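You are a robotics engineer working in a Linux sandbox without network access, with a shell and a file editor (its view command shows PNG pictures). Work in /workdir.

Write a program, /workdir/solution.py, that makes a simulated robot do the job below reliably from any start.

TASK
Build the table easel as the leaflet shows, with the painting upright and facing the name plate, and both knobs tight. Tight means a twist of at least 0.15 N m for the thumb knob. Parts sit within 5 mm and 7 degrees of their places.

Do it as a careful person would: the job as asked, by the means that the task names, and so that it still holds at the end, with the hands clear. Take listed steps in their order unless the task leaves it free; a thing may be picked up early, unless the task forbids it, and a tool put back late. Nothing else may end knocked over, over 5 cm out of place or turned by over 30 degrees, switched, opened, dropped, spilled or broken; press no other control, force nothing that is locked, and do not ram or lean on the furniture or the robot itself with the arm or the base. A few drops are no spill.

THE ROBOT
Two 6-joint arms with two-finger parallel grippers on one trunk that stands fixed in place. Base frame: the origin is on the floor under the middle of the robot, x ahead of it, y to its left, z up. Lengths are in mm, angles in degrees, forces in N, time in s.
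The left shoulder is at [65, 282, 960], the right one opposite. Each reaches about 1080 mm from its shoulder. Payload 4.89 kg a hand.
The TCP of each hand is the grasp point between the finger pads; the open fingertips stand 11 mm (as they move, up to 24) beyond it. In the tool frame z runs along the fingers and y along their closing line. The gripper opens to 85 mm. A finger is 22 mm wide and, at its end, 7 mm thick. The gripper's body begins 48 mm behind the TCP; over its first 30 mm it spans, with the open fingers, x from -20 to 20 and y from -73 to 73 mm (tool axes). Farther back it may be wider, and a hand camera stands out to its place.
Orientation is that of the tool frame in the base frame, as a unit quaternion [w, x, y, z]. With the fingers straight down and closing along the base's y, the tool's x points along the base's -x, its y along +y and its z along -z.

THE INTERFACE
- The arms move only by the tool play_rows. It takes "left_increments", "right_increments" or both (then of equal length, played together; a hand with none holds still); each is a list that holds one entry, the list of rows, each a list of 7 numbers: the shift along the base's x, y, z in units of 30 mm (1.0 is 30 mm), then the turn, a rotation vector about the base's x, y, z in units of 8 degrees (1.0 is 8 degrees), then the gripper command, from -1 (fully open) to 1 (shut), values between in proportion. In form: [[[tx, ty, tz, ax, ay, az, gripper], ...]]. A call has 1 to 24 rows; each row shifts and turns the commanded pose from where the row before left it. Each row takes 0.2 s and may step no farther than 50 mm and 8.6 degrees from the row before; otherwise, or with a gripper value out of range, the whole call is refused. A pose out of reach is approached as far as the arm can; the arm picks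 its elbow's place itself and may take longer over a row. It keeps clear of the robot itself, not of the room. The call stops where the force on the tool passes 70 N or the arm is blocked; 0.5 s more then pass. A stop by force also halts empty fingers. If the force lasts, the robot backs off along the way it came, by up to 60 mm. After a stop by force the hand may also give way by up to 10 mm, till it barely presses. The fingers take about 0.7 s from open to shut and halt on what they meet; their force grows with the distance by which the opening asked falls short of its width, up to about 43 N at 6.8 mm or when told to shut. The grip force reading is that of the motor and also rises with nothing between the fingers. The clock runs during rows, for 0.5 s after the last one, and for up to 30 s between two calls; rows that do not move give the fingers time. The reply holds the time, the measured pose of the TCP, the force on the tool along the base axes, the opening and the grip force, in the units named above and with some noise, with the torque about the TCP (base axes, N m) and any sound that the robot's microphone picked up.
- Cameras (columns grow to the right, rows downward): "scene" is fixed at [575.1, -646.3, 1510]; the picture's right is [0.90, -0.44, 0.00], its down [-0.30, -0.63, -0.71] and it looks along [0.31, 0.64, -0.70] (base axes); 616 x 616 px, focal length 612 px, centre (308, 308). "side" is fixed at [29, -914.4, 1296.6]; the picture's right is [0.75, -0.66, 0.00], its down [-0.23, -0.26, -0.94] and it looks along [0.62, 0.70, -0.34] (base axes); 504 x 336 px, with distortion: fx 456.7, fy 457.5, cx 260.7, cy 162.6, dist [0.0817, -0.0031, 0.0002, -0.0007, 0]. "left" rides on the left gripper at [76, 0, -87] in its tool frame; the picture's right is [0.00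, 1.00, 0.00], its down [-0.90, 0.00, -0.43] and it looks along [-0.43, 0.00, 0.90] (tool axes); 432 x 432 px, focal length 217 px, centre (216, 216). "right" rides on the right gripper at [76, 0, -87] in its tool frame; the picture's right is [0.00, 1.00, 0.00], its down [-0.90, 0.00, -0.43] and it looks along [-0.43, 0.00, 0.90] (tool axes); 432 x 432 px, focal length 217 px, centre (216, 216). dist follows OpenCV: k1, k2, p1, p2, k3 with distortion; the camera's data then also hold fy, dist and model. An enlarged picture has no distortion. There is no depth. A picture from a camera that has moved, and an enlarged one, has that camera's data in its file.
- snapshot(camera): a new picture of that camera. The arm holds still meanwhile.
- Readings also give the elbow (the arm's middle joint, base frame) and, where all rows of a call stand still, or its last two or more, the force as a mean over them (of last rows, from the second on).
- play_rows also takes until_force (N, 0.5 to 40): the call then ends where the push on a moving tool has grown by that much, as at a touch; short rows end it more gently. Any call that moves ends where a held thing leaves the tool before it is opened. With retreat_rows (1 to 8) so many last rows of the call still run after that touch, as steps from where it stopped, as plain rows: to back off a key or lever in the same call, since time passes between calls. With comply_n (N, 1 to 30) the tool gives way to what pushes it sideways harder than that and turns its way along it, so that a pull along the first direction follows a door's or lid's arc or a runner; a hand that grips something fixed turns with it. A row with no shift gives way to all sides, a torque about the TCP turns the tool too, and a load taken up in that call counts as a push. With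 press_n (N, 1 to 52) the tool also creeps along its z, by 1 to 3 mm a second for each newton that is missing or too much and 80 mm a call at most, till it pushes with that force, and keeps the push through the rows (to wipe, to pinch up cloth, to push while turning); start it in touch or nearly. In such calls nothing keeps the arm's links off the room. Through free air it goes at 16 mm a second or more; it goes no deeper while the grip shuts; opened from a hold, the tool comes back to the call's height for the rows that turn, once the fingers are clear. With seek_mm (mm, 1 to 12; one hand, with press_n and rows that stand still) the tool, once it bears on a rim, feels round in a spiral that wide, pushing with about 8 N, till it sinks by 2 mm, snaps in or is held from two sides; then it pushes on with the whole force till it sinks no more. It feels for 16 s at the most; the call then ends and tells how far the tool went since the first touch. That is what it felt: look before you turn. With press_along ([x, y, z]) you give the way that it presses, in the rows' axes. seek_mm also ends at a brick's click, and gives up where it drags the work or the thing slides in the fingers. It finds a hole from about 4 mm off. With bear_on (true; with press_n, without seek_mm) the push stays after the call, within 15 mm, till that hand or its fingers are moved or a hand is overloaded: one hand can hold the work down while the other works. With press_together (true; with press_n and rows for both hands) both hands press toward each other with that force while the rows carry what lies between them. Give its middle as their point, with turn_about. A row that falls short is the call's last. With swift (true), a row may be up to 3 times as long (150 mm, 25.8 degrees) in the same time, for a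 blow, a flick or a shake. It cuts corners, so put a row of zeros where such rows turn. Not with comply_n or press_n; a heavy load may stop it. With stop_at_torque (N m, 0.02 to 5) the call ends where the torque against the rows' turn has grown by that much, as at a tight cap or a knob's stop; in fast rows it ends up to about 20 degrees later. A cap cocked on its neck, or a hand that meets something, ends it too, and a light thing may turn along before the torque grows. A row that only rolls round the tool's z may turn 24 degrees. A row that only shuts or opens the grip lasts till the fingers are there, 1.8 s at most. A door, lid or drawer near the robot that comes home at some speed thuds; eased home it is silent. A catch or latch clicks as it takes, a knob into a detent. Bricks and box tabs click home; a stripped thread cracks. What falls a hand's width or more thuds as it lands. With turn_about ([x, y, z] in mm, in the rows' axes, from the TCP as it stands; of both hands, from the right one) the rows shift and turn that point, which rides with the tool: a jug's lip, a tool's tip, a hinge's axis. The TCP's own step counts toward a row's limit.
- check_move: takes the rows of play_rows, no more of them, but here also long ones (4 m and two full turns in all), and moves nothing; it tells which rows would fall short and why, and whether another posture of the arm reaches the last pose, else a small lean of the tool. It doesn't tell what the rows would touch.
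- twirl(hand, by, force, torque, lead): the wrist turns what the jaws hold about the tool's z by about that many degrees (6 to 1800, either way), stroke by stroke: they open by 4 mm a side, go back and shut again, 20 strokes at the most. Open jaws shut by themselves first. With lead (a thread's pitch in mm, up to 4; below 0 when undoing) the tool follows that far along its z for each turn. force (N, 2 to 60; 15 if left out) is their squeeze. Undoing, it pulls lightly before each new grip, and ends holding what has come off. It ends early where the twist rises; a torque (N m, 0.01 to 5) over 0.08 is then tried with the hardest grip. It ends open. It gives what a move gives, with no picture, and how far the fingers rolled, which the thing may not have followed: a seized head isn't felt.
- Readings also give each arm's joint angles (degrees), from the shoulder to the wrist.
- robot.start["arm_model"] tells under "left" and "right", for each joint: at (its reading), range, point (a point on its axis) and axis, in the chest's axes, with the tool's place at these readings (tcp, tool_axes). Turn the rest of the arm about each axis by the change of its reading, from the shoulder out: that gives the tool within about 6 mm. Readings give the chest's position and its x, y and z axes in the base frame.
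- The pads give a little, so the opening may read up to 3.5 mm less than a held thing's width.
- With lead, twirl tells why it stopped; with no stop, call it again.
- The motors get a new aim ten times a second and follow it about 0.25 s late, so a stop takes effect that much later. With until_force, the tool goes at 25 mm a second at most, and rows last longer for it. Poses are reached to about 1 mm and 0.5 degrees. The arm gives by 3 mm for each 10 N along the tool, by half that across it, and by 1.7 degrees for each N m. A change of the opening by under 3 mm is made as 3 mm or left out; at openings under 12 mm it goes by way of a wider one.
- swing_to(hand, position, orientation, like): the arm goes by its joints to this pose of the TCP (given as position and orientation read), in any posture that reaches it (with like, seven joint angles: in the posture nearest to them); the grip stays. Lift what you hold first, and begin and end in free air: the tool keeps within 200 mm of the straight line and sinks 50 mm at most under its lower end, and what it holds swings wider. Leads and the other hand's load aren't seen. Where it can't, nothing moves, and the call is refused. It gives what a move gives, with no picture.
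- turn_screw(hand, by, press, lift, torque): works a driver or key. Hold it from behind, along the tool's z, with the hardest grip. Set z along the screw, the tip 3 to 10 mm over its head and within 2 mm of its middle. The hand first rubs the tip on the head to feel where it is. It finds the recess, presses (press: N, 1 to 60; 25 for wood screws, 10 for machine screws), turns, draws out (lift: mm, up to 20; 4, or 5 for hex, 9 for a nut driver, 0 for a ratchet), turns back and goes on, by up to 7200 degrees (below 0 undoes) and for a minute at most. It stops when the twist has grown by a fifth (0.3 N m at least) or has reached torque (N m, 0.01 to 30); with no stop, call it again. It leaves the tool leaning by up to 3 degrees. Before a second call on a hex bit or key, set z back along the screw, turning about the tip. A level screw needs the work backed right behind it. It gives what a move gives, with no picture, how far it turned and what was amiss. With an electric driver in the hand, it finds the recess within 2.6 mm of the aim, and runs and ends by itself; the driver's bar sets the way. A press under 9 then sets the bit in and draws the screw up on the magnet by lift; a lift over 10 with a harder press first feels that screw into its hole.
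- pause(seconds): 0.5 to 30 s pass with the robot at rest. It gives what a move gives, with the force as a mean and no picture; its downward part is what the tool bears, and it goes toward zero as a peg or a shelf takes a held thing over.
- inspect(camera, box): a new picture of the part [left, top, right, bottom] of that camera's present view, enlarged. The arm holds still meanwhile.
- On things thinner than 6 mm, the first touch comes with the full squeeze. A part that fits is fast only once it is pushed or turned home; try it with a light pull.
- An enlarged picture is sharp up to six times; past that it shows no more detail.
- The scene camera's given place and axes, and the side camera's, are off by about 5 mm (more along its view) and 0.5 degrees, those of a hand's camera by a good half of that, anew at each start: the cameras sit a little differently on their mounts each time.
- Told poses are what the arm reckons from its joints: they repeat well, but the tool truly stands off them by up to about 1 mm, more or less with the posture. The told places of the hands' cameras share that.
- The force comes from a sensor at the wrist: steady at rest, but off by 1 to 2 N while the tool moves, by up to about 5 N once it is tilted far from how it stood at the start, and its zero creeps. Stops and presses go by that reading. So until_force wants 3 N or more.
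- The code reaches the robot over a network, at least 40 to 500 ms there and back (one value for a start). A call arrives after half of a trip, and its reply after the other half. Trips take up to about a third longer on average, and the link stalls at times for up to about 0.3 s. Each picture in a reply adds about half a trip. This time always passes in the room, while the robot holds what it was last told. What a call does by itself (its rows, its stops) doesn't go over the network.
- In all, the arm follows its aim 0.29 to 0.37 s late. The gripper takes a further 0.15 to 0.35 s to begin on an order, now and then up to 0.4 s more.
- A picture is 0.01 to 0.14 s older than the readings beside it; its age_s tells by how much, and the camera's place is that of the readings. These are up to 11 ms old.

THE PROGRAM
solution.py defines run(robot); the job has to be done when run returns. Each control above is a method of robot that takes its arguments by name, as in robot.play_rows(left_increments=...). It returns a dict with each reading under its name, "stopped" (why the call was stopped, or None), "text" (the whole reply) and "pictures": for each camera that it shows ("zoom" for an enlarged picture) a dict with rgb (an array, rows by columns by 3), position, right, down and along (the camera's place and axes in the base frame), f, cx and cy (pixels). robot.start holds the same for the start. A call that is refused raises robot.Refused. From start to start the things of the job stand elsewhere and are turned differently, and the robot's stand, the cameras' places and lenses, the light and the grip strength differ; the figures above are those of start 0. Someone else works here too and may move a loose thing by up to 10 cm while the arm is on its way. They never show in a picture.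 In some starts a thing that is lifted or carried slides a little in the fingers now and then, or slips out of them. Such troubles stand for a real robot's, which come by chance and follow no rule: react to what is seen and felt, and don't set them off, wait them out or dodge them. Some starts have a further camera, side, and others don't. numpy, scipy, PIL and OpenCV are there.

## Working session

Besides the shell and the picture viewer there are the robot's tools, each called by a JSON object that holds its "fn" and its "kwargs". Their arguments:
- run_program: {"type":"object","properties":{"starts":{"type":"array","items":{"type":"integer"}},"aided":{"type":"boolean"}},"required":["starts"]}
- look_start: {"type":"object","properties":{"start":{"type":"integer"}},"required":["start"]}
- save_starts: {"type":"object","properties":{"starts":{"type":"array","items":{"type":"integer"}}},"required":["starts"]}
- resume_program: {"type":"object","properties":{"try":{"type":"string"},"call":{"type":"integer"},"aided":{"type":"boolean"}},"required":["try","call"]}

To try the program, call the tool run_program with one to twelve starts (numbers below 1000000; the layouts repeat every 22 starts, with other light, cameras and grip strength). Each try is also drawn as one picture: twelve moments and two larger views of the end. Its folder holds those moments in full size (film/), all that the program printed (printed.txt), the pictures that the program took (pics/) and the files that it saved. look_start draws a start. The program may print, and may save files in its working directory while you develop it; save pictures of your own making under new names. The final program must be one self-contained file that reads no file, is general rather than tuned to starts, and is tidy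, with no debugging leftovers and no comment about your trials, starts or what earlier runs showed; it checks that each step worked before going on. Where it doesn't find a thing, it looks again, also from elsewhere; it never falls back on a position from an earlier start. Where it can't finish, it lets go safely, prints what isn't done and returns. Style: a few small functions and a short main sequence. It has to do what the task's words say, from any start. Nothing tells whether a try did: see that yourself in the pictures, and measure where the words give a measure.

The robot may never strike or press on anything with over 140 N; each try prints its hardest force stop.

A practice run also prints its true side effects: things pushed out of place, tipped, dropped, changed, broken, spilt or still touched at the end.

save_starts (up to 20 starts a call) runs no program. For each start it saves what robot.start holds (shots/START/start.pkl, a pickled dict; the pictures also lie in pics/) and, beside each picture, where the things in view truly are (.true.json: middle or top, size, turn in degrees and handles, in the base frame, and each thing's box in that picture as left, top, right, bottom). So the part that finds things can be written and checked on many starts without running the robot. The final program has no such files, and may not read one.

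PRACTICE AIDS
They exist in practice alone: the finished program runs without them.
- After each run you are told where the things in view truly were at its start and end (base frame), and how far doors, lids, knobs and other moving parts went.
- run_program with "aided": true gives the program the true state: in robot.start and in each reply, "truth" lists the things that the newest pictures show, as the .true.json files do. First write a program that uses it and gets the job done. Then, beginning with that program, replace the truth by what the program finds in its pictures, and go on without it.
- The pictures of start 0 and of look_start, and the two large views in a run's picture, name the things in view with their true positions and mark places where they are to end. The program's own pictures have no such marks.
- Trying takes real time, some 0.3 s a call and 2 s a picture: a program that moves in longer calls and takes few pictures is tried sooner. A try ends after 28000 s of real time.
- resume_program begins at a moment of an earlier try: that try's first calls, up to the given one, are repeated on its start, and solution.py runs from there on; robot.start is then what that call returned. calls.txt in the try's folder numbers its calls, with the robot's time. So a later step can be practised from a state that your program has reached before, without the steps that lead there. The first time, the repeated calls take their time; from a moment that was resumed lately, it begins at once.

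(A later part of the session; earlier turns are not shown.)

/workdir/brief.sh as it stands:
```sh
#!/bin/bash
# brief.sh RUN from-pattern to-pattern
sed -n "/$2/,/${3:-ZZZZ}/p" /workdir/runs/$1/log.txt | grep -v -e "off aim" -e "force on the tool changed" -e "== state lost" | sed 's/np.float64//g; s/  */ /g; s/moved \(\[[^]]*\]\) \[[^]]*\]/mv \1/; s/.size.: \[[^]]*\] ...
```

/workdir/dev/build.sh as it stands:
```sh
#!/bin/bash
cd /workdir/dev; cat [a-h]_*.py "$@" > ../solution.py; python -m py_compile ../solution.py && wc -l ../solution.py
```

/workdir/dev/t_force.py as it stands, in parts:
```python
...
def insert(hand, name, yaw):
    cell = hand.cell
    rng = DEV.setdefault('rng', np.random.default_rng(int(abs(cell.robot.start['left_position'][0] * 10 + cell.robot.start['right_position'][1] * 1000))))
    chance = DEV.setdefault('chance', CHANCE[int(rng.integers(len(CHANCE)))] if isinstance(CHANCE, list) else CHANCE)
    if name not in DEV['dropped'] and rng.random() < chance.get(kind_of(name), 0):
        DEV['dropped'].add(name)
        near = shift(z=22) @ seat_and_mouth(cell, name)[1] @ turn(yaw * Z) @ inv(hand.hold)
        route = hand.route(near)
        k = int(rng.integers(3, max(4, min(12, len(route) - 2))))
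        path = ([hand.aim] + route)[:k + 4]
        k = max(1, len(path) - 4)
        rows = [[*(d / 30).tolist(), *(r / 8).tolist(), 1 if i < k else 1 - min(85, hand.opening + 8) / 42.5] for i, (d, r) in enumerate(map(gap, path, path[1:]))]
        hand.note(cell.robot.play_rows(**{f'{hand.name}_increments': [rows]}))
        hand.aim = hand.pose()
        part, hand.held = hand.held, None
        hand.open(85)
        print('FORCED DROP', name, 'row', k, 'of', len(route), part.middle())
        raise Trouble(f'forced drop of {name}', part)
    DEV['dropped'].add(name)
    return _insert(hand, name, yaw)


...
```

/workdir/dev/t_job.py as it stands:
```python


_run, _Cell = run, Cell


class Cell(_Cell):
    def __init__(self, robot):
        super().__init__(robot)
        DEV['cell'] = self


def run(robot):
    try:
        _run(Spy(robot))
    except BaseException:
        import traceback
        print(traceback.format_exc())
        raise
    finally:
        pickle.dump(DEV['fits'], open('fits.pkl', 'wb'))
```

```bash
cd /workdir/dev; sed -i 's/k = int(rng.integers(3, max(4, min(12, len(route) - 2))))/k = int(rng.integers(2, max(4, min(18, len(route) - 2))))/' t_force.py; cat > t_x.py <<'EOF'

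CHANCE = [{'post': 0.25, 'ledge': 0.4, 'painting': 1, 'bar': 0.3, 'crest': 0.5, 'plate': 0.6},
          {'collar': 0.2, 'bar': 0.5, 'rail': 0.5, 'knob': 0.3, 'crest': 1, 'plate': 1}]
LAST = None
EOF
./build.sh t_truth.py t_log.py t_job.py t_force.py t_x.py
```

```text
2131 ../solution.py
```

{"fn": "run_program", "kwargs": {"starts": [126,127,128,129,130,131,132,133,134,135,136,137], "aided": true}}

```text
start 126: the program ran to its end; ended at 2085 s after 643 calls; force stops 0; side effects: none; picture: runs/028_start126/film.png
truly, at the start (base frame, mm): easel base middle [801.0, -109.0, 755.0], turned -95.0 degrees; easel post middle [844.0, 287.0, 839.0], turned -87.0 degrees; collar middle [902.0, 112.0, 750.0], turned 107.0 degrees; easel post middle [850.0, 177.0, 839.0], turned -87.0 degrees; collar middle [928.0, 203.0, 750.0], turned -9.0 degrees; easel ledge middle [948.0, -118.0, 749.0], turned 94.0 degrees; panel painting middle [844.0, -332.0, 791.0], turned -76.0 degrees; clamp bar middle [681.0, 190.0, 748.0], turned -146.0 degrees; top rail middle [670.0, -142.0, 746.0], turned -105.0 degrees; sun crest middle [847.0, 232.0, 787.0], turned -87.0 degrees; stamped name plate middle [776.0, -349.0, 765.0], turned -76.0 degrees; thumb knob middle [869.0, -549.0, 750.0], turned -107.0 degrees; thumb knob middle [926.0, -297.0, 750.0], turned -119.0 degrees; panel block middle [810.0, -341.0, 749.0], turned -76.0 degrees
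truly, at the end (base frame, mm): easel base middle [782.0, -20.0, 755.0], turned -66.0 degrees; easel post middle [824.0, -97.0, 839.0], turned -67.0 degrees; collar middle [824.0, -98.0, 780.0], turned -157.0 degrees; easel post middle [753.0, 63.0, 839.0], turned -68.0 degrees; collar middle [752.0, 63.0, 780.0], turned 114.0 degrees; easel ledge middle [788.0, -17.0, 799.0], turned 114.0 degrees; panel painting middle [789.0, -18.0, 841.0], turned -66.0 degrees; clamp bar middle [788.0, -17.0, 885.0], turned 114.0 degrees; top rail middle [788.0, -17.0, 918.0], turned 115.0 degrees; sun crest middle [789.0, -17.0, 945.0], turned -65.0 degrees; stamped name plate middle [747.0, -35.0, 777.0], turned -66.0 degrees; thumb knob middle [753.0, 63.0, 934.0], turned 14.0 degrees; thumb knob middle [824.0, -97.0, 934.0], turned 128.0 degrees
Trying again: forced drop of post 1.
Trying again: the post is not where it was.
Trying again: forced drop of painting.
Trying again: forced drop of crest.
The easel is built.

start 127: the program ran to its end; ended at 1861 s after 506 calls; force stops 0; side effects: none; picture: runs/028_start127/film.png
truly, at the start (base frame, mm): easel base middle [930.0, 90.0, 755.0], turned 174.0 degrees; easel post middle [904.0, 361.0, 839.0], turned -89.0 degrees; collar middle [875.0, -12.0, 750.0], turned 117.0 degrees; easel post middle [906.0, 252.0, 839.0], turned -89.0 degrees; collar middle [652.0, 183.0, 750.0], turned -92.0 degrees; easel ledge middle [688.0, -4.0, 749.0], turned -93.0 degrees; panel painting middle [871.0, -195.0, 791.0], turned -126.0 degrees; clamp bar middle [720.0, 321.0, 748.0], turned -132.0 degrees; top rail middle [687.0, -305.0, 746.0], turned 81.0 degrees; sun crest middle [905.0, 307.0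, 787.0], turned -89.0 degrees; stamped name plate middle [814.0, -154.0, 765.0], turned -126.0 degrees; thumb knob middle [803.0, -35.0, 750.0], turned -143.0 degrees; thumb knob middle [802.0, -387.0, 750.0], turned 57.0 degrees; panel block middle [843.0, -174.0, 749.0], turned -126.0 degrees; post block middle [905.0, 307.0, 753.0], turned -89.0 degrees
truly, at the end (base frame, mm): easel base middle [702.0, 39.0, 755.0], turned -127.0 degrees; easel post middle [654.0, -36.0, 839.0], turned 53.0 degrees; collar middle [761.0, 104.0, 780.0], turned 53.0 degrees; easel post middle [761.0, 104.0, 839.0], turned -127.0 degrees; collar middle [655.0, -36.0, 780.0], turned -127.0 degrees; easel ledge middle [708.0, 34.0, 799.0], turned 53.0 degrees; panel painting middle [665.0, -174.0, 743.0], turned -96.0 degrees; clamp bar middle [720.0, 321.0, 748.0], turned -132.0 degrees; top rail middle [699.0, -376.0, 746.0], turned 90.0 degrees; sun crest middle [905.0, 307.0, 787.0], turned -89.0 degrees; stamped name plate middle [814.0, -154.0, 765.0], turned -126.0 degrees; thumb knob middle [797.0, -37.0, 752.0], turned -153.0 degrees; thumb knob middle [802.0, -387.0, 750.0], turned 57.0 degrees; panel block middle [843.0, -174.0, 749.0], turned -126.0 degrees; leaflet middle [1107.0, -261.0, 873.0], turned -100.0 degrees
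Trying again: forced drop of post 1.
Trying again: the post 1 did not stay where it was put.
Trying again: forced drop of painting.
Trying again: the right hand cannot reach there.
Not done: painting, bar, rail, knob 1, knob 2, crest, plate (the right hand cannot reach there).

start 128: the program ran to its end; ended at 2227 s after 1083 calls; force stops 0; side effects: none; picture: runs/028_start128/film.png
truly, at the start (base frame, mm): easel base middle [808.0, 30.0, 755.0], turned -3.0 degrees; easel post middle [801.0, 268.0, 839.0], turned -95.0 degrees; collar middle [721.0, 350.0, 750.0], turned 96.0 degrees; easel post middle [792.0, 158.0, 839.0], turned -95.0 degrees; collar middle [904.0, 131.0, 750.0], turned -24.0 degrees; easel ledge middle [625.0, -27.0, 749.0], turned -90.0 degrees; panel painting middle [907.0, -234.0, 791.0], turned -68.0 degrees; clamp bar middle [1058.0, 183.0, 748.0], turned 81.0 degrees; top rail middle [626.0, -311.0, 746.0], turned -98.0 degrees; sun crest middle [797.0, 213.0, 787.0], turned -95.0 degrees; stamped name plate middle [842.0, -260.0, 765.0], turned -68.0 degrees; thumb knob middle [740.0, -177.0, 750.0], turned -53.0 degrees; thumb knob middle [733.0, -354.0, 750.0], turned 74.0 degrees; post block middle [797.0, 213.0, 753.0], turned -95.0 degrees; panel block middle [875.0, -247.0, 749.0], turned -68.0 degrees
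truly, at the end (base frame, mm): easel base middle [791.0, -12.0, 755.0], turned -37.0 degrees; easel post middle [722.0, 47.0, 839.0], turned -127.0 degrees; collar middle [865.0, -58.0, 780.0], turned 143.0 degrees; easel post middle [864.0, -56.0, 839.0], turned -127.0 degrees; collar middle [724.0, 47.0, 780.0], turned -37.0 degrees; easel ledge middle [794.0, -5.0, 799.0], turned 143.0 degrees; panel painting middle [795.0, -6.0, 841.0], turned -36.0 degrees; clamp bar middle [930.0, 187.0, 748.0], turned 107.0 degrees; top rail middle [626.0, -311.0, 746.0], turned -98.0 degrees; sun crest middle [797.0, 213.0, 787.0], turned -95.0 degrees; stamped name plate middle [842.0, -260.0, 765.0], turned -68.0 degrees; thumb knob middle [740.0, -177.0, 750.0], turned -53.0 degrees; thumb knob middle [733.0, -354.0, 750.0], turned 74.0 degrees
Trying again: the collar is not where it was.
Trying again: forced drop of bar.
Trying again: the bar does not go in.
Trying again: the bar does not go in.
Trying again: the bar does not go in.
Trying again: the bar does not go in.
Trying again: the bar does not go in.
Not done: bar, rail, knob 1, knob 2, crest, plate (the same step went wrong six times).

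start 129: the program ran to its end; ended at 1983 s after 676 calls; force stops 0; side effects: none; picture: runs/028_start129/film.png
truly, at the start (base frame, mm): easel base middle [857.0, -39.0, 755.0], turned -5.0 degrees; easel post middle [908.0, 279.0, 839.0], turned -96.0 degrees; collar middle [757.0, 232.0, 750.0], turned -120.0 degrees; easel post middle [896.0, 169.0, 839.0], turned -96.0 degrees; collar middle [822.0, 249.0, 750.0], turned 72.0 degrees; easel ledge middle [675.0, -52.0, 749.0], turned -89.0 degrees; panel painting middle [937.0, -348.0, 791.0], turned -106.0 degrees; clamp bar middle [662.0, 186.0, 748.0], turned 115.0 degrees; top rail middle [662.0, -355.0, 746.0], turned -108.0 degrees; sun crest middle [902.0, 224.0, 787.0], turned -96.0 degrees; stamped name plate middle [870.0, -329.0, 765.0], turned -106.0 degrees; thumb knob middle [871.0, -555.0, 750.0], turned 173.0 degrees; thumb knob middle [779.0, -180.0, 750.0], turned -66.0 degrees; panel block middle [904.0, -338.0, 749.0], turned -106.0 degrees
truly, at the end (base frame, mm): easel base middle [720.0, -61.0, 755.0], turned -5.0 degrees; easel post middle [808.0, -62.0, 839.0], turned -98.0 degrees; collar middle [809.0, -62.0, 780.0], turned 175.0 degrees; easel post middle [634.0, -46.0, 839.0], turned -98.0 degrees; collar middle [633.0, -45.0, 780.0], turned 84.0 degrees; easel ledge middle [721.0, -54.0, 799.0], turned 175.0 degrees; panel painting middle [721.0, -54.0, 841.0], turned -5.0 degrees; clamp bar middle [721.0, -54.0, 885.0], turned 175.0 degrees; top rail middle [720.0, -54.0, 918.0], turned 175.0 degrees; sun crest middle [720.0, -54.0, 945.0], turned 176.0 degrees; stamped name plate middle [717.0, -97.0, 777.0], turned 174.0 degrees; thumb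 knob middle [634.0, -46.0, 934.0], turned 159.0 degrees; thumb knob middle [808.0, -62.0, 934.0], turned -83.0 degrees
Trying again: forced drop of bar.
Trying again: the bar did not stay where it was put.
Trying again: forced drop of rail.
Trying again: forced drop of crest.
Trying again: forced drop of plate.
The easel is built.

start 130: the program ran to its end; ended at 3059 s after 965 calls; force stops 0; side effects: none; picture: runs/028_start130/film.png
truly, at the start (base frame, mm): easel base middle [878.0, 10.0, 755.0], turned 91.0 degrees; easel post middle [874.0, 334.0, 839.0], turned -76.0 degrees; collar middle [1016.0, 82.0, 750.0], turned 155.0 degrees; easel post middle [900.0, 227.0, 839.0], turned -76.0 degrees; collar middle [619.0, 158.0, 750.0], turned 45.0 degrees; easel ledge middle [744.0, 26.0, 749.0], turned -83.0 degrees; panel painting middle [829.0, -260.0, 791.0], turned -62.0 degrees; clamp bar middle [761.0, 378.0, 748.0], turned 73.0 degrees; top rail middle [699.0, -504.0, 746.0], turned 65.0 degrees; sun crest middle [887.0, 280.0, 787.0], turned -76.0 degrees; stamped name plate middle [767.0, -293.0, 765.0], turned -62.0 degrees; thumb knob middle [868.0, -466.0, 750.0], turned -32.0 degrees; thumb knob middle [656.0, -214.0, 750.0], turned 119.0 degrees; panel block middle [798.0, -277.0, 749.0], turned -62.0 degrees; post block middle [887.0, 280.0, 753.0], turned -76.0 degrees
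truly, at the end (base frame, mm): easel base middle [733.0, -21.0, 755.0], turned 93.0 degrees; easel post middle [723.0, 66.0, 839.0], turned -88.0 degrees; collar middle [731.0, -109.0, 780.0], turned -177.0 degrees; easel post middle [730.0, -109.0, 839.0], turned -87.0 degrees; collar middle [723.0, 66.0, 780.0], turned 2.0 degrees; easel ledge middle [727.0, -21.0, 799.0], turned -88.0 degrees; panel painting middle [592.0, 242.0, 743.0], turned -86.0 degrees; clamp bar middle [750.0, 425.0, 748.0], turned 121.0 degrees; top rail middle [699.0, -504.0, 746.0], turned 65.0 degrees; sun crest middle [884.0, 310.0, 787.0], turned -89.0 degrees; stamped name plate middle [761.0, -302.0, 765.0], turned -62.0 degrees; thumb knob middle [850.0, -500.0, 750.0], turned -45.0 degrees; thumb knob middle [656.0, -214.0, 750.0], turned 119.0 degrees
Trying again: the ledge slipped in the fingers.
Trying again: forced drop of painting.
Trying again: the painting did not stay where it was put.
Trying again: the painting cannot be made ready.
Trying again: the painting cannot be made ready.
Trying again: the fingers missed the painting.
Trying again: the fingers missed the painting.
Not done: painting, bar, rail, knob 1, knob 2, crest, plate (the same step went wrong six times).

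start 131: the program ran to its end; ended at 2534 s after 669 calls; force stops 1, the hardest at 70 N; side effects: none; picture: runs/028_start131/film.png
truly, at the start (base frame, mm): easel base middle [871.0, 82.0, 755.0], turned -120.0 degrees; easel post middle [893.0, 381.0, 839.0], turned -96.0 degrees; collar middle [780.0, 308.0, 750.0], turned -154.0 degrees; easel post middle [881.0, 272.0, 839.0], turned -96.0 degrees; collar middle [797.0, 240.0, 750.0], turned 176.0 degrees; easel ledge middle [619.0, 152.0, 749.0], turned 94.0 degrees; panel painting middle [834.0, -221.0, 791.0], turned -96.0 degrees; clamp bar middle [700.0, 243.0, 748.0], turned -99.0 degrees; top rail middle [668.0, -254.0, 746.0], turned 101.0 degrees; sun crest middle [887.0, 327.0, 787.0], turned -96.0 degrees; stamped name plate middle [764.0, -214.0, 765.0], turned -96.0 degrees; thumb knob middle [714.0, -72.0, 750.0], turned 94.0 degrees; thumb knob middle [822.0, -87.0, 750.0], turned -18.0 degrees; post block middle [887.0, 327.0, 753.0], turned -96.0 degrees; panel block middle [799.0, -217.0, 749.0], turned -96.0 degrees
truly, at the end (base frame, mm): easel base middle [721.0, 0.0, 755.0], turned -135.0 degrees; easel post middle [790.0, 59.0, 839.0], turned -135.0 degrees; collar middle [664.0, -66.0, 780.0], turned 134.0 degrees; easel post middle [665.0, -65.0, 839.0], turned 135.0 degrees; collar middle [789.0, 58.0, 780.0], turned 134.0 degrees; easel ledge middle [727.0, -3.0, 799.0], turned 45.0 degrees; panel painting middle [886.0, -70.0, 754.0], turned -115.0 degrees; clamp bar middle [700.0, 243.0, 748.0], turned -99.0 degrees; top rail middle [668.0, -254.0, 746.0], turned 101.0 degrees; sun crest middle [887.0, 327.0, 787.0], turned -96.0 degrees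; stamped name plate middle [764.0, -214.0, 765.0], turned -96.0 degrees; thumb knob middle [926.0, -119.0, 750.0], turned 87.0 degrees; thumb knob middle [842.0, -54.0, 750.0], turned 12.0 degrees
Trying again: forced drop of post 1.
Trying again: the painting is not where it was.
Trying again: forced drop of painting.
Trying again: the painting did not stay where it was put.
Not done: painting, bar, rail, knob 1, knob 2, crest, plate (the painting is lost).

start 132: the program ran to its end; ended at 2253 s after 849 calls; force stops 0; side effects: none; picture: runs/028_start132/film.png
truly, at the start (base frame, mm): easel base middle [882.0, 116.0, 755.0], turned 172.0 degrees; easel post middle [880.0, 378.0, 839.0], turned -78.0 degrees; collar middle [870.0, 474.0, 750.0], turned -88.0 degrees; easel post middle [903.0, 271.0, 839.0], turned -78.0 degrees; collar middle [1027.0, 270.0, 750.0], turned 158.0 degrees; easel ledge middle [695.0, 127.0, 749.0], turned -77.0 degrees; panel painting middle [789.0, -150.0, 791.0], turned -114.0 degrees; clamp bar middle [676.0, 407.0, 748.0], turned 75.0 degrees; top rail middle [805.0, -345.0, 746.0], turned 9.0 degrees; sun crest middle [892.0, 325.0, 787.0], turned -78.0 degrees; stamped name plate middle [725.0, -122.0, 765.0], turned -114.0 degrees; thumb knob middle [937.0, -51.0, 750.0], turned -79.0 degrees; thumb knob middle [633.0, -197.0, 750.0], turned -1.0 degrees; panel block middle [757.0, -136.0, 749.0], turned -114.0 degrees; post block middle [892.0, 325.0, 753.0], turned -78.0 degrees
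truly, at the end (base frame, mm): easel base middle [720.0, 100.0, 755.0], turned 127.0 degrees; easel post middle [662.0, 166.0, 839.0], turned -146.0 degrees; collar middle [662.0, 166.0, 780.0], turned -144.0 degrees; easel post middle [767.0, 25.0, 839.0], turned -146.0 degrees; collar middle [767.0, 25.0, 780.0], turned -54.0 degrees; easel ledge middle [715.0, 96.0, 799.0], turned 127.0 degrees; panel painting middle [715.0, 95.0, 841.0], turned 127.0 degrees; clamp bar middle [715.0, 95.0, 885.0], turned -53.0 degrees; top rail middle [716.0, 95.0, 918.0], turned -53.0 degrees; sun crest middle [716.0, 95.0, 945.0], turned 126.0 degrees; stamped name plate middle [750.0, 121.0, 777.0], turned 127.0 degrees; thumb knob middle [767.0, 25.0, 934.0], turned -163.0 degrees; thumb knob middle [662.0, 166.0, 934.0], turned -80.0 degrees
Trying again: forced drop of collar 2.
Trying again: the ledge slipped in the fingers.
Trying again: forced drop of bar.
Trying again: the knob is not where it was.
Trying again: the crest is not where it was.
Trying again: forced drop of crest.
Trying again: forced drop of plate.
The easel is built.

start 133: the program ran to its end; ended at 1636 s after 675 calls; force stops 0; side effects: none; picture: runs/028_start133/film.png
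truly, at the start (base frame, mm): easel base middle [864.0, 184.0, 755.0], turned 180.0 degrees; easel post middle [876.0, 417.0, 839.0], turned -85.0 degrees; collar middle [956.0, 353.0, 750.0], turned 113.0 degrees; easel post middle [886.0, 307.0, 839.0], turned -85.0 degrees; collar middle [721.0, 306.0, 750.0], turned 60.0 degrees; easel ledge middle [696.0, 137.0, 749.0], turned -88.0 degrees; panel painting middle [894.0, -76.0, 791.0], turned -79.0 degrees; clamp bar middle [686.0, 487.0, 748.0], turned 80.0 degrees; top rail middle [632.0, 127.0, 746.0], turned 93.0 degrees; sun crest middle [881.0, 362.0, 787.0], turned -85.0 degrees; stamped name plate middle [826.0, -90.0, 765.0], turned -79.0 degrees; thumb knob middle [700.0, -38.0, 750.0], turned -98.0 degrees; thumb knob middle [884.0, -251.0, 750.0], turned -74.0 degrees; panel block middle [860.0, -83.0, 749.0], turned -79.0 degrees
truly, at the end (base frame, mm): easel base middle [720.0, 139.0, 755.0], turned 134.0 degrees; easel post middle [653.0, 197.0, 839.0], turned -136.0 degrees; collar middle [776.0, 71.0, 780.0], turned -136.0 degrees; easel post middle [776.0, 71.0, 839.0], turned -138.0 degrees; collar middle [653.0, 197.0, 780.0], turned 44.0 degrees; easel ledge middle [715.0, 134.0, 799.0], turned -46.0 degrees; panel painting middle [715.0, 134.0, 841.0], turned 135.0 degrees; clamp bar middle [715.0, 134.0, 885.0], turned -46.0 degrees; top rail middle [715.0, 135.0, 918.0], turned -45.0 degrees; sun crest middle [715.0, 134.0, 945.0], turned -44.0 degrees; stamped name plate middle [747.0, 165.0, 777.0], turned 134.0 degrees; thumb knob middle [653.0, 197.0, 934.0], turned 148.0 degrees; thumb knob middle [776.0, 71.0, 934.0], turned -149.0 degrees
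Trying again: forced drop of knob 1.
Trying again: forced drop of crest.
Trying again: forced drop of plate.
The easel is built.

start 134: the program ran to its end; ended at 1880 s after 616 calls; force stops 0; side effects: easel knob1 on the floor; picture: runs/028_start134/film.png
truly, at the start (base frame, mm): easel base middle [846.0, 145.0, 755.0], turned -52.0 degrees; easel post middle [980.0, 457.0, 839.0], turned -104.0 degrees; collar middle [701.0, 347.0, 750.0], turned -126.0 degrees; easel post middle [954.0, 350.0, 839.0], turned -104.0 degrees; collar middle [619.0, 174.0, 750.0], turned 65.0 degrees; easel ledge middle [686.0, 170.0, 749.0], turned -95.0 degrees; panel painting middle [857.0, -151.0, 791.0], turned -116.0 degrees; clamp bar middle [810.0, 491.0, 748.0], turned 86.0 degrees; top rail middle [666.0, -136.0, 746.0], turned 107.0 degrees; sun crest middle [967.0, 404.0, 787.0], turned -104.0 degrees; stamped name plate middle [794.0, -121.0, 765.0], turned -116.0 degrees; thumb knob middle [987.0, -85.0, 750.0], turned -134.0 degrees; thumb knob middle [821.0, -312.0, 750.0], turned 45.0 degrees; post block middle [967.0, 404.0, 753.0], turned -104.0 degrees; panel block middle [826.0, -136.0, 749.0], turned -116.0 degrees
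truly, at the end (base frame, mm): easel base middle [741.0, 80.0, 755.0], turned -68.0 degrees; easel post middle [781.0, 1.0, 839.0], turned -70.0 degrees; collar middle [781.0, 1.0, 780.0], turned 22.0 degrees; easel post middle [715.0, 164.0, 839.0], turned -68.0 degrees; collar middle [714.0, 164.0, 780.0], turned 112.0 degrees; easel ledge middle [748.0, 82.0, 799.0], turned 112.0 degrees; panel painting middle [748.0, 83.0, 841.0], turned -68.0 degrees; clamp bar middle [748.0, 82.0, 885.0], turned -68.0 degrees; top rail middle [747.0, 83.0, 918.0], turned 112.0 degrees; sun crest middle [967.0, 404.0, 787.0], turned -104.0 degrees; stamped name plate middle [794.0, -121.0, 765.0], turned -116.0 degrees; thumb knob middle [781.0, 1.0, 934.0], turned 124.0 degrees; thumb knob middle [660.0, -1327.0, 12.0], turned 134.0 degrees
Trying again: forced drop of collar 1.
Trying again: forced drop of rail.
Trying again: forced drop of knob 2.
Not done: knob 2, crest, plate (the knob 2 is lost).

start 135: the program ran to its end; ended at 3122 s after 840 calls; force stops 0; side effects: easel panel on the floor; picture: runs/028_start135/film.png
truly, at the start (base frame, mm): easel base middle [811.0, 48.0, 755.0], turned -77.0 degrees; easel post middle [911.0, 403.0, 839.0], turned -96.0 degrees; collar middle [713.0, 397.0, 750.0], turned -68.0 degrees; easel post middle [899.0, 293.0, 839.0], turned -96.0 degrees; collar middle [701.0, 260.0, 750.0], turned -85.0 degrees; easel ledge middle [1006.0, -2.0, 749.0], turned 100.0 degrees; panel painting middle [895.0, -189.0, 791.0], turned -90.0 degrees; clamp bar middle [825.0, 488.0, 748.0], turned 8.0 degrees; top rail middle [732.0, -206.0, 746.0], turned 110.0 degrees; sun crest middle [905.0, 348.0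, 787.0], turned -96.0 degrees; stamped name plate middle [825.0, -189.0, 765.0], turned -90.0 degrees; thumb knob middle [969.0, -284.0, 750.0], turned 154.0 degrees; thumb knob middle [683.0, -399.0, 750.0], turned 11.0 degrees; post block middle [905.0, 348.0, 753.0], turned -96.0 degrees; panel block middle [860.0, -189.0, 749.0], turned -90.0 degrees
truly, at the end (base frame, mm): easel base middle [683.0, 44.0, 755.0], turned -90.0 degrees; easel post middle [688.0, 131.0, 839.0], turned 90.0 degrees; collar middle [690.0, 132.0, 780.0], turned -90.0 degrees; easel post middle [689.0, -44.0, 839.0], turned -90.0 degrees; collar middle [690.0, -45.0, 780.0], turned -90.0 degrees; easel ledge middle [689.0, 43.0, 799.0], turned -90.0 degrees; panel painting middle [29.0, 514.0, 45.0], turned 147.0 degrees; clamp bar middle [825.0, 488.0, 748.0], turned 8.0 degrees; top rail middle [732.0, -206.0, 746.0], turned 110.0 degrees; sun crest middle [906.0, 348.0, 787.0], turned -97.0 degrees; stamped name plate middle [825.0, -189.0, 765.0], turned -90.0 degrees; thumb knob middle [969.0, -284.0, 750.0], turned 154.0 degrees; thumb knob middle [683.0, -399.0, 750.0], turned 11.0 degrees
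Trying again: the base is not where it was.
Trying again: forced drop of post 2.
Trying again: forced drop of painting.
Trying again: the painting is not in its seat.
Trying again: the painting did not stay where it was put.
Not done: painting, bar, rail, knob 1, knob 2, crest, plate (the painting is lost).

start 136: the program ran to its end; ended at 1813 s after 662 calls; force stops 0; side effects: none; picture: runs/028_start136/film.png
truly, at the start (base frame, mm): easel base middle [916.0, 110.0, 755.0], turned 101.0 degrees; easel post middle [833.0, 411.0, 839.0], turned -75.0 degrees; collar middle [947.0, 480.0, 750.0], turned 148.0 degrees; easel post middle [861.0, 305.0, 839.0], turned -75.0 degrees; collar middle [953.0, 353.0, 750.0], turned -22.0 degrees; easel ledge middle [751.0, 100.0, 749.0], turned -107.0 degrees; panel painting middle [866.0, -118.0, 791.0], turned -62.0 degrees; clamp bar middle [692.0, 345.0, 748.0], turned 114.0 degrees; top rail middle [680.0, -212.0, 746.0], turned 98.0 degrees; sun crest middle [847.0, 358.0, 787.0], turned -75.0 degrees; stamped name plate middle [804.0, -151.0, 765.0], turned -62.0 degrees; thumb knob middle [988.0, -136.0, 750.0], turned -94.0 degrees; thumb knob middle [833.0, -302.0, 750.0], turned 171.0 degrees; panel block middle [835.0, -135.0, 749.0], turned -62.0 degrees
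truly, at the end (base frame, mm): easel base middle [724.0, 102.0, 755.0], turned 127.0 degrees; easel post middle [665.0, 168.0, 839.0], turned -144.0 degrees; collar middle [665.0, 169.0, 780.0], turned -144.0 degrees; easel post middle [772.0, 29.0, 839.0], turned -145.0 degrees; collar middle [772.0, 29.0, 780.0], turned 37.0 degrees; easel ledge middle [718.0, 98.0, 799.0], turned 127.0 degrees; panel painting middle [718.0, 99.0, 841.0], turned 127.0 degrees; clamp bar middle [718.0, 98.0, 885.0], turned 127.0 degrees; top rail middle [719.0, 99.0, 918.0], turned 128.0 degrees; sun crest middle [719.0, 98.0, 945.0], turned -52.0 degrees; stamped name plate middle [753.0, 125.0, 777.0], turned 128.0 degrees; thumb knob middle [665.0, 168.0, 934.0], turned 168.0 degrees; thumb knob middle [771.0, 29.0, 934.0], turned 82.0 degrees
Trying again: forced drop of collar 1.
Trying again: forced drop of collar 2.
Trying again: the crest is not where it was.
Trying again: forced drop of crest.
Trying again: forced drop of plate.
The easel is built.

start 137: the program ran to its end; ended at 2504 s after 803 calls; force stops 0; side effects: none; picture: runs/028_start137/film.png
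truly, at the start (base frame, mm): easel base middle [883.0, 46.0, 755.0], turned -62.0 degrees; easel post middle [945.0, 414.0, 839.0], turned -75.0 degrees; collar middle [629.0, 138.0, 750.0], turned 141.0 degrees; easel post middle [974.0, 308.0, 839.0], turned -75.0 degrees; collar middle [767.0, 349.0, 750.0], turned 90.0 degrees; easel ledge middle [712.0, 118.0, 749.0], turned -79.0 degrees; panel painting middle [886.0, -222.0, 791.0], turned -77.0 degrees; clamp bar middle [897.0, 225.0, 748.0], turned -175.0 degrees; top rail middle [677.0, -199.0, 746.0], turned 112.0 degrees; sun crest middle [960.0, 361.0, 787.0], turned -75.0 degrees; stamped name plate middle [818.0, -238.0, 765.0], turned -77.0 degrees; thumb knob middle [958.0, -214.0, 750.0], turned -41.0 degrees; thumb knob middle [767.0, -388.0, 750.0], turned -5.0 degrees; panel block middle [852.0, -230.0, 749.0], turned -77.0 degrees; post block middle [960.0, 361.0, 753.0], turned -75.0 degrees
truly, at the end (base frame, mm): easel base middle [761.0, 1.0, 755.0], turned -62.0 degrees; easel post middle [808.0, -74.0, 839.0], turned -152.0 degrees; collar middle [808.0, -74.0, 780.0], turned 118.0 degrees; easel post middle [726.0, 82.0, 839.0], turned -62.0 degrees; collar middle [727.0, 82.0, 780.0], turned 116.0 degrees; easel ledge middle [767.0, 3.0, 799.0], turned 118.0 degrees; panel painting middle [593.0, -401.0, 743.0], turned 89.0 degrees; clamp bar middle [897.0, 225.0, 748.0], turned -175.0 degrees; top rail middle [675.0, -150.0, 746.0], turned 120.0 degrees; sun crest middle [960.0, 361.0, 787.0], turned -75.0 degrees; stamped name plate middle [820.0, -243.0, 765.0], turned -78.0 degrees; thumb knob middle [954.0, -224.0, 753.0], turned -70.0 degrees; thumb knob middle [749.0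, -500.0, 750.0], turned -14.0 degrees
Trying again: forced drop of post 2.
Trying again: forced drop of ledge.
Trying again: forced drop of painting.
Trying again: the fingers missed the painting.
Trying again: the fingers missed the painting.
Trying again: the fingers missed the painting.
Trying again: the fingers missed the painting.
Trying again: the fingers missed the painting.
Not done: painting, bar, rail, knob 1, knob 2, crest, plate (the same step went wrong six times).
```

```bash
cd /workdir; ./brief.sh 028_start128 "FORCED DROP bar" | head -70
```

```text
FORCED DROP bar row 6 of 15 [ 889.66 127.52 1003.76]
Trying again: forced drop of bar.
 TILTED {'name': 'clamp bar', 'centre': [930.0, 190.0, 748.0], 'yaw': 107.0, 'tilt': 180, 'foot_top_z': [740.0, 756.0]}
 stock [((3.1), 'painting'), ((2.8), 'post 2'), ((1.8), 'ledge'), ((1.6), 'collar 2')] 16 table [ 577.5 -655. 1092.27 592.5 ]
 find#57 [273] far bar at [890. 128.] -> tilt 0 q 0.69 err [ 2.3 -0.4 0. ] true ([930.0, 190.0, 748.0], 180, 740.0) cpu 43
 find#58 [283] near bar at [932. 189.] -> tilt 0 q 0.69 err [-0. -0.3 0. ] true ([930.0, 190.0, 748.0], 180, 740.0) cpu 48
 pick bar left lean 0 w 28 cost 1.0 at [929.99 189.74 740. ] 107
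 fit#59 [285] t=650 locate bar q=0.98 mv [ 0.04 -0.73 0.08] err [ 0.03 -1. 0.08] yaw 107.1/107.0 z[740.0, 756.0]
 fit#60 [287] t=652 take bar q=1.00 mv [0.02 0.28 0.41] err [ 0.04 -0.7 0.49] yaw 107.1/107.0 z[740.0, 756.0]
 fit#61 [293] t=662 sight_bearer post q=0.88 mv [-1.7 0.86 0.23] err [-0.28 0.06 0.23] yaw -45.9/-136.0 z[746.0, 932.0]
 fit#62 [295] t=664 sight_bearer post q=0.92 mv [-1.37 -0.16 0.37] err [-0.22 -0.67 0.35] yaw -45.8/-136.0 z[746.0, 932.0]
 fit#63 [296] t=664 check_hold bar q=0.95 mv [-0.05 -0.04 0.11] err [-0.33 -0.73 -0.49] yaw 134.1/134.0 z[954.0, 970.0]
  pecks 8.8
 fit#64 [301] t=673 check_hold bar q=0.94 mv [0.03 0.02 0. ] err [ 0.07 -0.42 0.5 ] yaw 135.8/136.0 z[886.0, 903.0]
 shortfall 10.0
  pecks 9.1
 fit#65 [305] t=678 check_hold bar q=0.97 mv [-0.01 -0.02 0.06] err [0.18 0.13 0.18] yaw 135.6/136.0 z[886.0, 902.0]
 shortfall 9.4
  pecks 9.2
 fit#66 [309] t=682 check_hold bar q=0.95 mv [ 0.03 0.04 -0.02] err [-0. -0.28 0.43] yaw 135.1/135.0 z[886.0, 902.0]
 shortfall 9.8
  pecks 9.2
 fit#67 [313] t=687 check_hold bar q=0.97 mv [-0.01 -0.01 0.02] err [ 0.73 -0.07 0.18] yaw 134.6/135.0 z[886.0, 902.0]
 shortfall 9.7
  pecks 9.2
 fit#68 [317] t=692 check_hold bar q=0.95 mv [ 0. 0.01 -0.01] err [-0.04 0.43 0.4 ] yaw 134.1/134.0 z[886.0, 902.0]
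 shortfall 9.5
  pecks 9.2
 fit#69 [321] t=696 check_hold bar q=0.98 mv [ 0.02 0.02 -0.02] err [0.08 0.15 0.28] yaw 134.1/134.0 z[886.0, 902.0]
 shortfall 9.5
  pecks 9.1
 fit#70 [325] t=701 check_hold bar q=0.94 mv [-0.04 -0.04 0.04] err [-0.1 0.1 0.37] yaw 134.6/135.0 z[886.0, 902.0]
 shortfall 9.6
 fit#71 [329] t=708 sight_bearer post q=0.87 mv [-1.29 -0.21 0.26] err [-0.73 0.29 0.26] yaw -45.4/-135.0 z[746.0, 932.0]
 fit#72 [331] t=710 sight_bearer post q=0.88 mv [2.21 1.6 0.54] err [-0.49 -0.41 0.53] yaw -45.5/-135.0 z[746.0, 932.0]
 fit#73 [332] t=710 check_hold bar q=0.98 mv [ 0.04 0.04 -0. ] err [-0.29 -0.51 0.2 ] yaw 135.7/136.0 z[954.0, 970.0]
  pecks 9.1
 fit#74 [337] t=719 check_hold bar q=0.95 mv [-0.02 -0.03 0.06] err [-0.04 -0.44 0.37] yaw 134.7/135.0 z[886.0, 902.0]
 shortfall 9.9
  pecks 9.4
 fit#75 [341] t=724 check_hold bar q=0.91 mv [ 0.01 0.02 -0.03] err [ 0.27 -0.64 0.34] yaw 134.7/135.0 z[886.0, 902.0]
 shortfall 9.4
  pecks 9.2
 fit#76 [345] t=729 check_hold bar q=0.94 mv [-0.01 -0.02 -0.01] err [ 0.33 -0.51 0.48] yaw 134.6/135.0 z[886.0, 902.0]
 shortfall 9.8
  pecks 9.5
 fit#77 [349] t=734 check_hold bar q=0.95 mv [0.01 0.01 0. ] err [-0.06 0.11 0.33] yaw 134.2/134.0 z[886.0, 902.0]
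 shortfall 9.7
  pecks 9.5
 fit#78 [353] t=739 check_hold bar q=0.95 mv [-0.01 -0.01 0.02] err [0.36 0.06 0.32] yaw 133.7/134.0 z[886.0, 902.0]
 shortfall 9.4
  pecks 9.3
 fit#79 [357] t=744 check_hold bar q=0.89 mv [ 0.11 -0.13 0.01] err [ 0.53 -0.48 -0.06] yaw 133.7/134.0 z[886.0, 902.0]
 shortfall 10.0
  pecks 9.0
 fit#80 [361] t=749 check_hold bar q=0.94 mv [ 0.01 0.01 -0.02] err [-0.21 0.08 0.51] yaw 134.1/134.0 z[886.0, 902.0]
 shortfall 9.6
 fit#81 [365] t=756 sight_bearer post q=0.89 mv [-0.63 0.44 0.52] err [0.02 0.47 0.52] yaw -45.9/-136.0 z[746.0, 932.0]
 fit#82 [367] t=758 sight_bearer post q=0.89 mv [ 1.38 -0.52 0.27] err [-0.05 -0.38 0.27] yaw -45.9/-136.0 z[746.0, 932.0]
 fit#83 [368] t=758 check_hold bar q=0.98 mv [-0.02 -0.02 0.02] err [ 0.22 -0.11 0.08] yaw 134.3/134.0 z[993.0, 1010.0]
  pecks 9.0
 fit#84 [373] t=767 check_hold bar q=0.93 mv [ 0.04 0.04 -0.01] err [0.2 0.05 0.53] yaw 134.4/134.0 z[886.0, 902.0]
 shortfall 9.9
  pecks 9.7
 fit#85 [377] t=772 check_hold bar q=0.97 mv [ 0. 0. -0.04] err [-0.05 0.03 0.44] yaw 134.3/134.0 z[886.0, 902.0]
 shortfall 9.6
  pecks 9.4
 fit#86 [381] t=777 check_hold bar q=0.91 mv [ 0.02 -0.03 0.35] err [0.12 0.3 0.14] yaw 134.4/134.0 z[886.0, 902.0]
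 shortfall 10.1
  pecks 9.1
```

```bash
cd /workdir; cp -r dev dev_bak8; ls dev; wc -l dev/[a-g]_*.py; cat brief.sh; ls runs | tail -20
```

```text
a_geometry.py
b_vision.py
build.sh
c_robot.py
d_plan.py
e_find.py
e_lost.py
ed.py
f_job.py
g_main.py
lib.py
o_calib.py
o_cr.py
o_cr2.py
o_d2.py
o_d3.py
o_d4.py
o_dbg.py
o_drop.py
o_f.py
o_f2.py
o_face.py
o_face2.py
o_feat.py
o_feat2.py
o_fing.py
o_hold.py
o_inv.py
o_knob.py
o_lens.py
o_list.py
o_m2.py
o_map.py
o_occ.py
o_plan.py
o_re.py
o_refit.py
o_resid.py
o_right.py
o_s.py
o_s2.py
o_sh.py
o_shape.py
o_shape2.py
o_shape3.py
o_show.py
o_stats.py
o_stud.py
o_tab.py
t_collect.py
t_drop.py
t_force.py
t_job.py
t_log.py
t_resume.py
t_truth.py
t_x.py
tables.pkl
util.py
x0.py
  300 dev/a_geometry.py
  162 dev/b_vision.py
  189 dev/c_robot.py
  360 dev/d_plan.py
  130 dev/e_find.py
  179 dev/e_lost.py
  461 dev/f_job.py
   46 dev/g_main.py
 1827 total
#!/bin/bash
# brief.sh RUN from-pattern to-pattern
sed -n "/$2/,/${3:-ZZZZ}/p" /workdir/runs/$1/log.txt | grep -v -e "off aim" -e "force on the tool changed" -e "== state lost" | sed 's/np.float64//g; s/  */ /g; s/moved \(\[[^]]*\]\) \[[^]]*\]/mv \1/; s/.size.: \[[^]]*\], //' | awk '/peck/{printf "%s%s", (p?" ":"  pecks "), $NF; p=1; next} {if(p)print ""; p=0; print}' | cut -c1-150
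026_start120
026_start121
026_start122
026_start123
026_start124
026_start125
027_start0
027_start3
028_start126
028_start127
028_start128
028_start129
028_start130
028_start131
028_start132
028_start133
028_start134
028_start135
028_start136
028_start137
```

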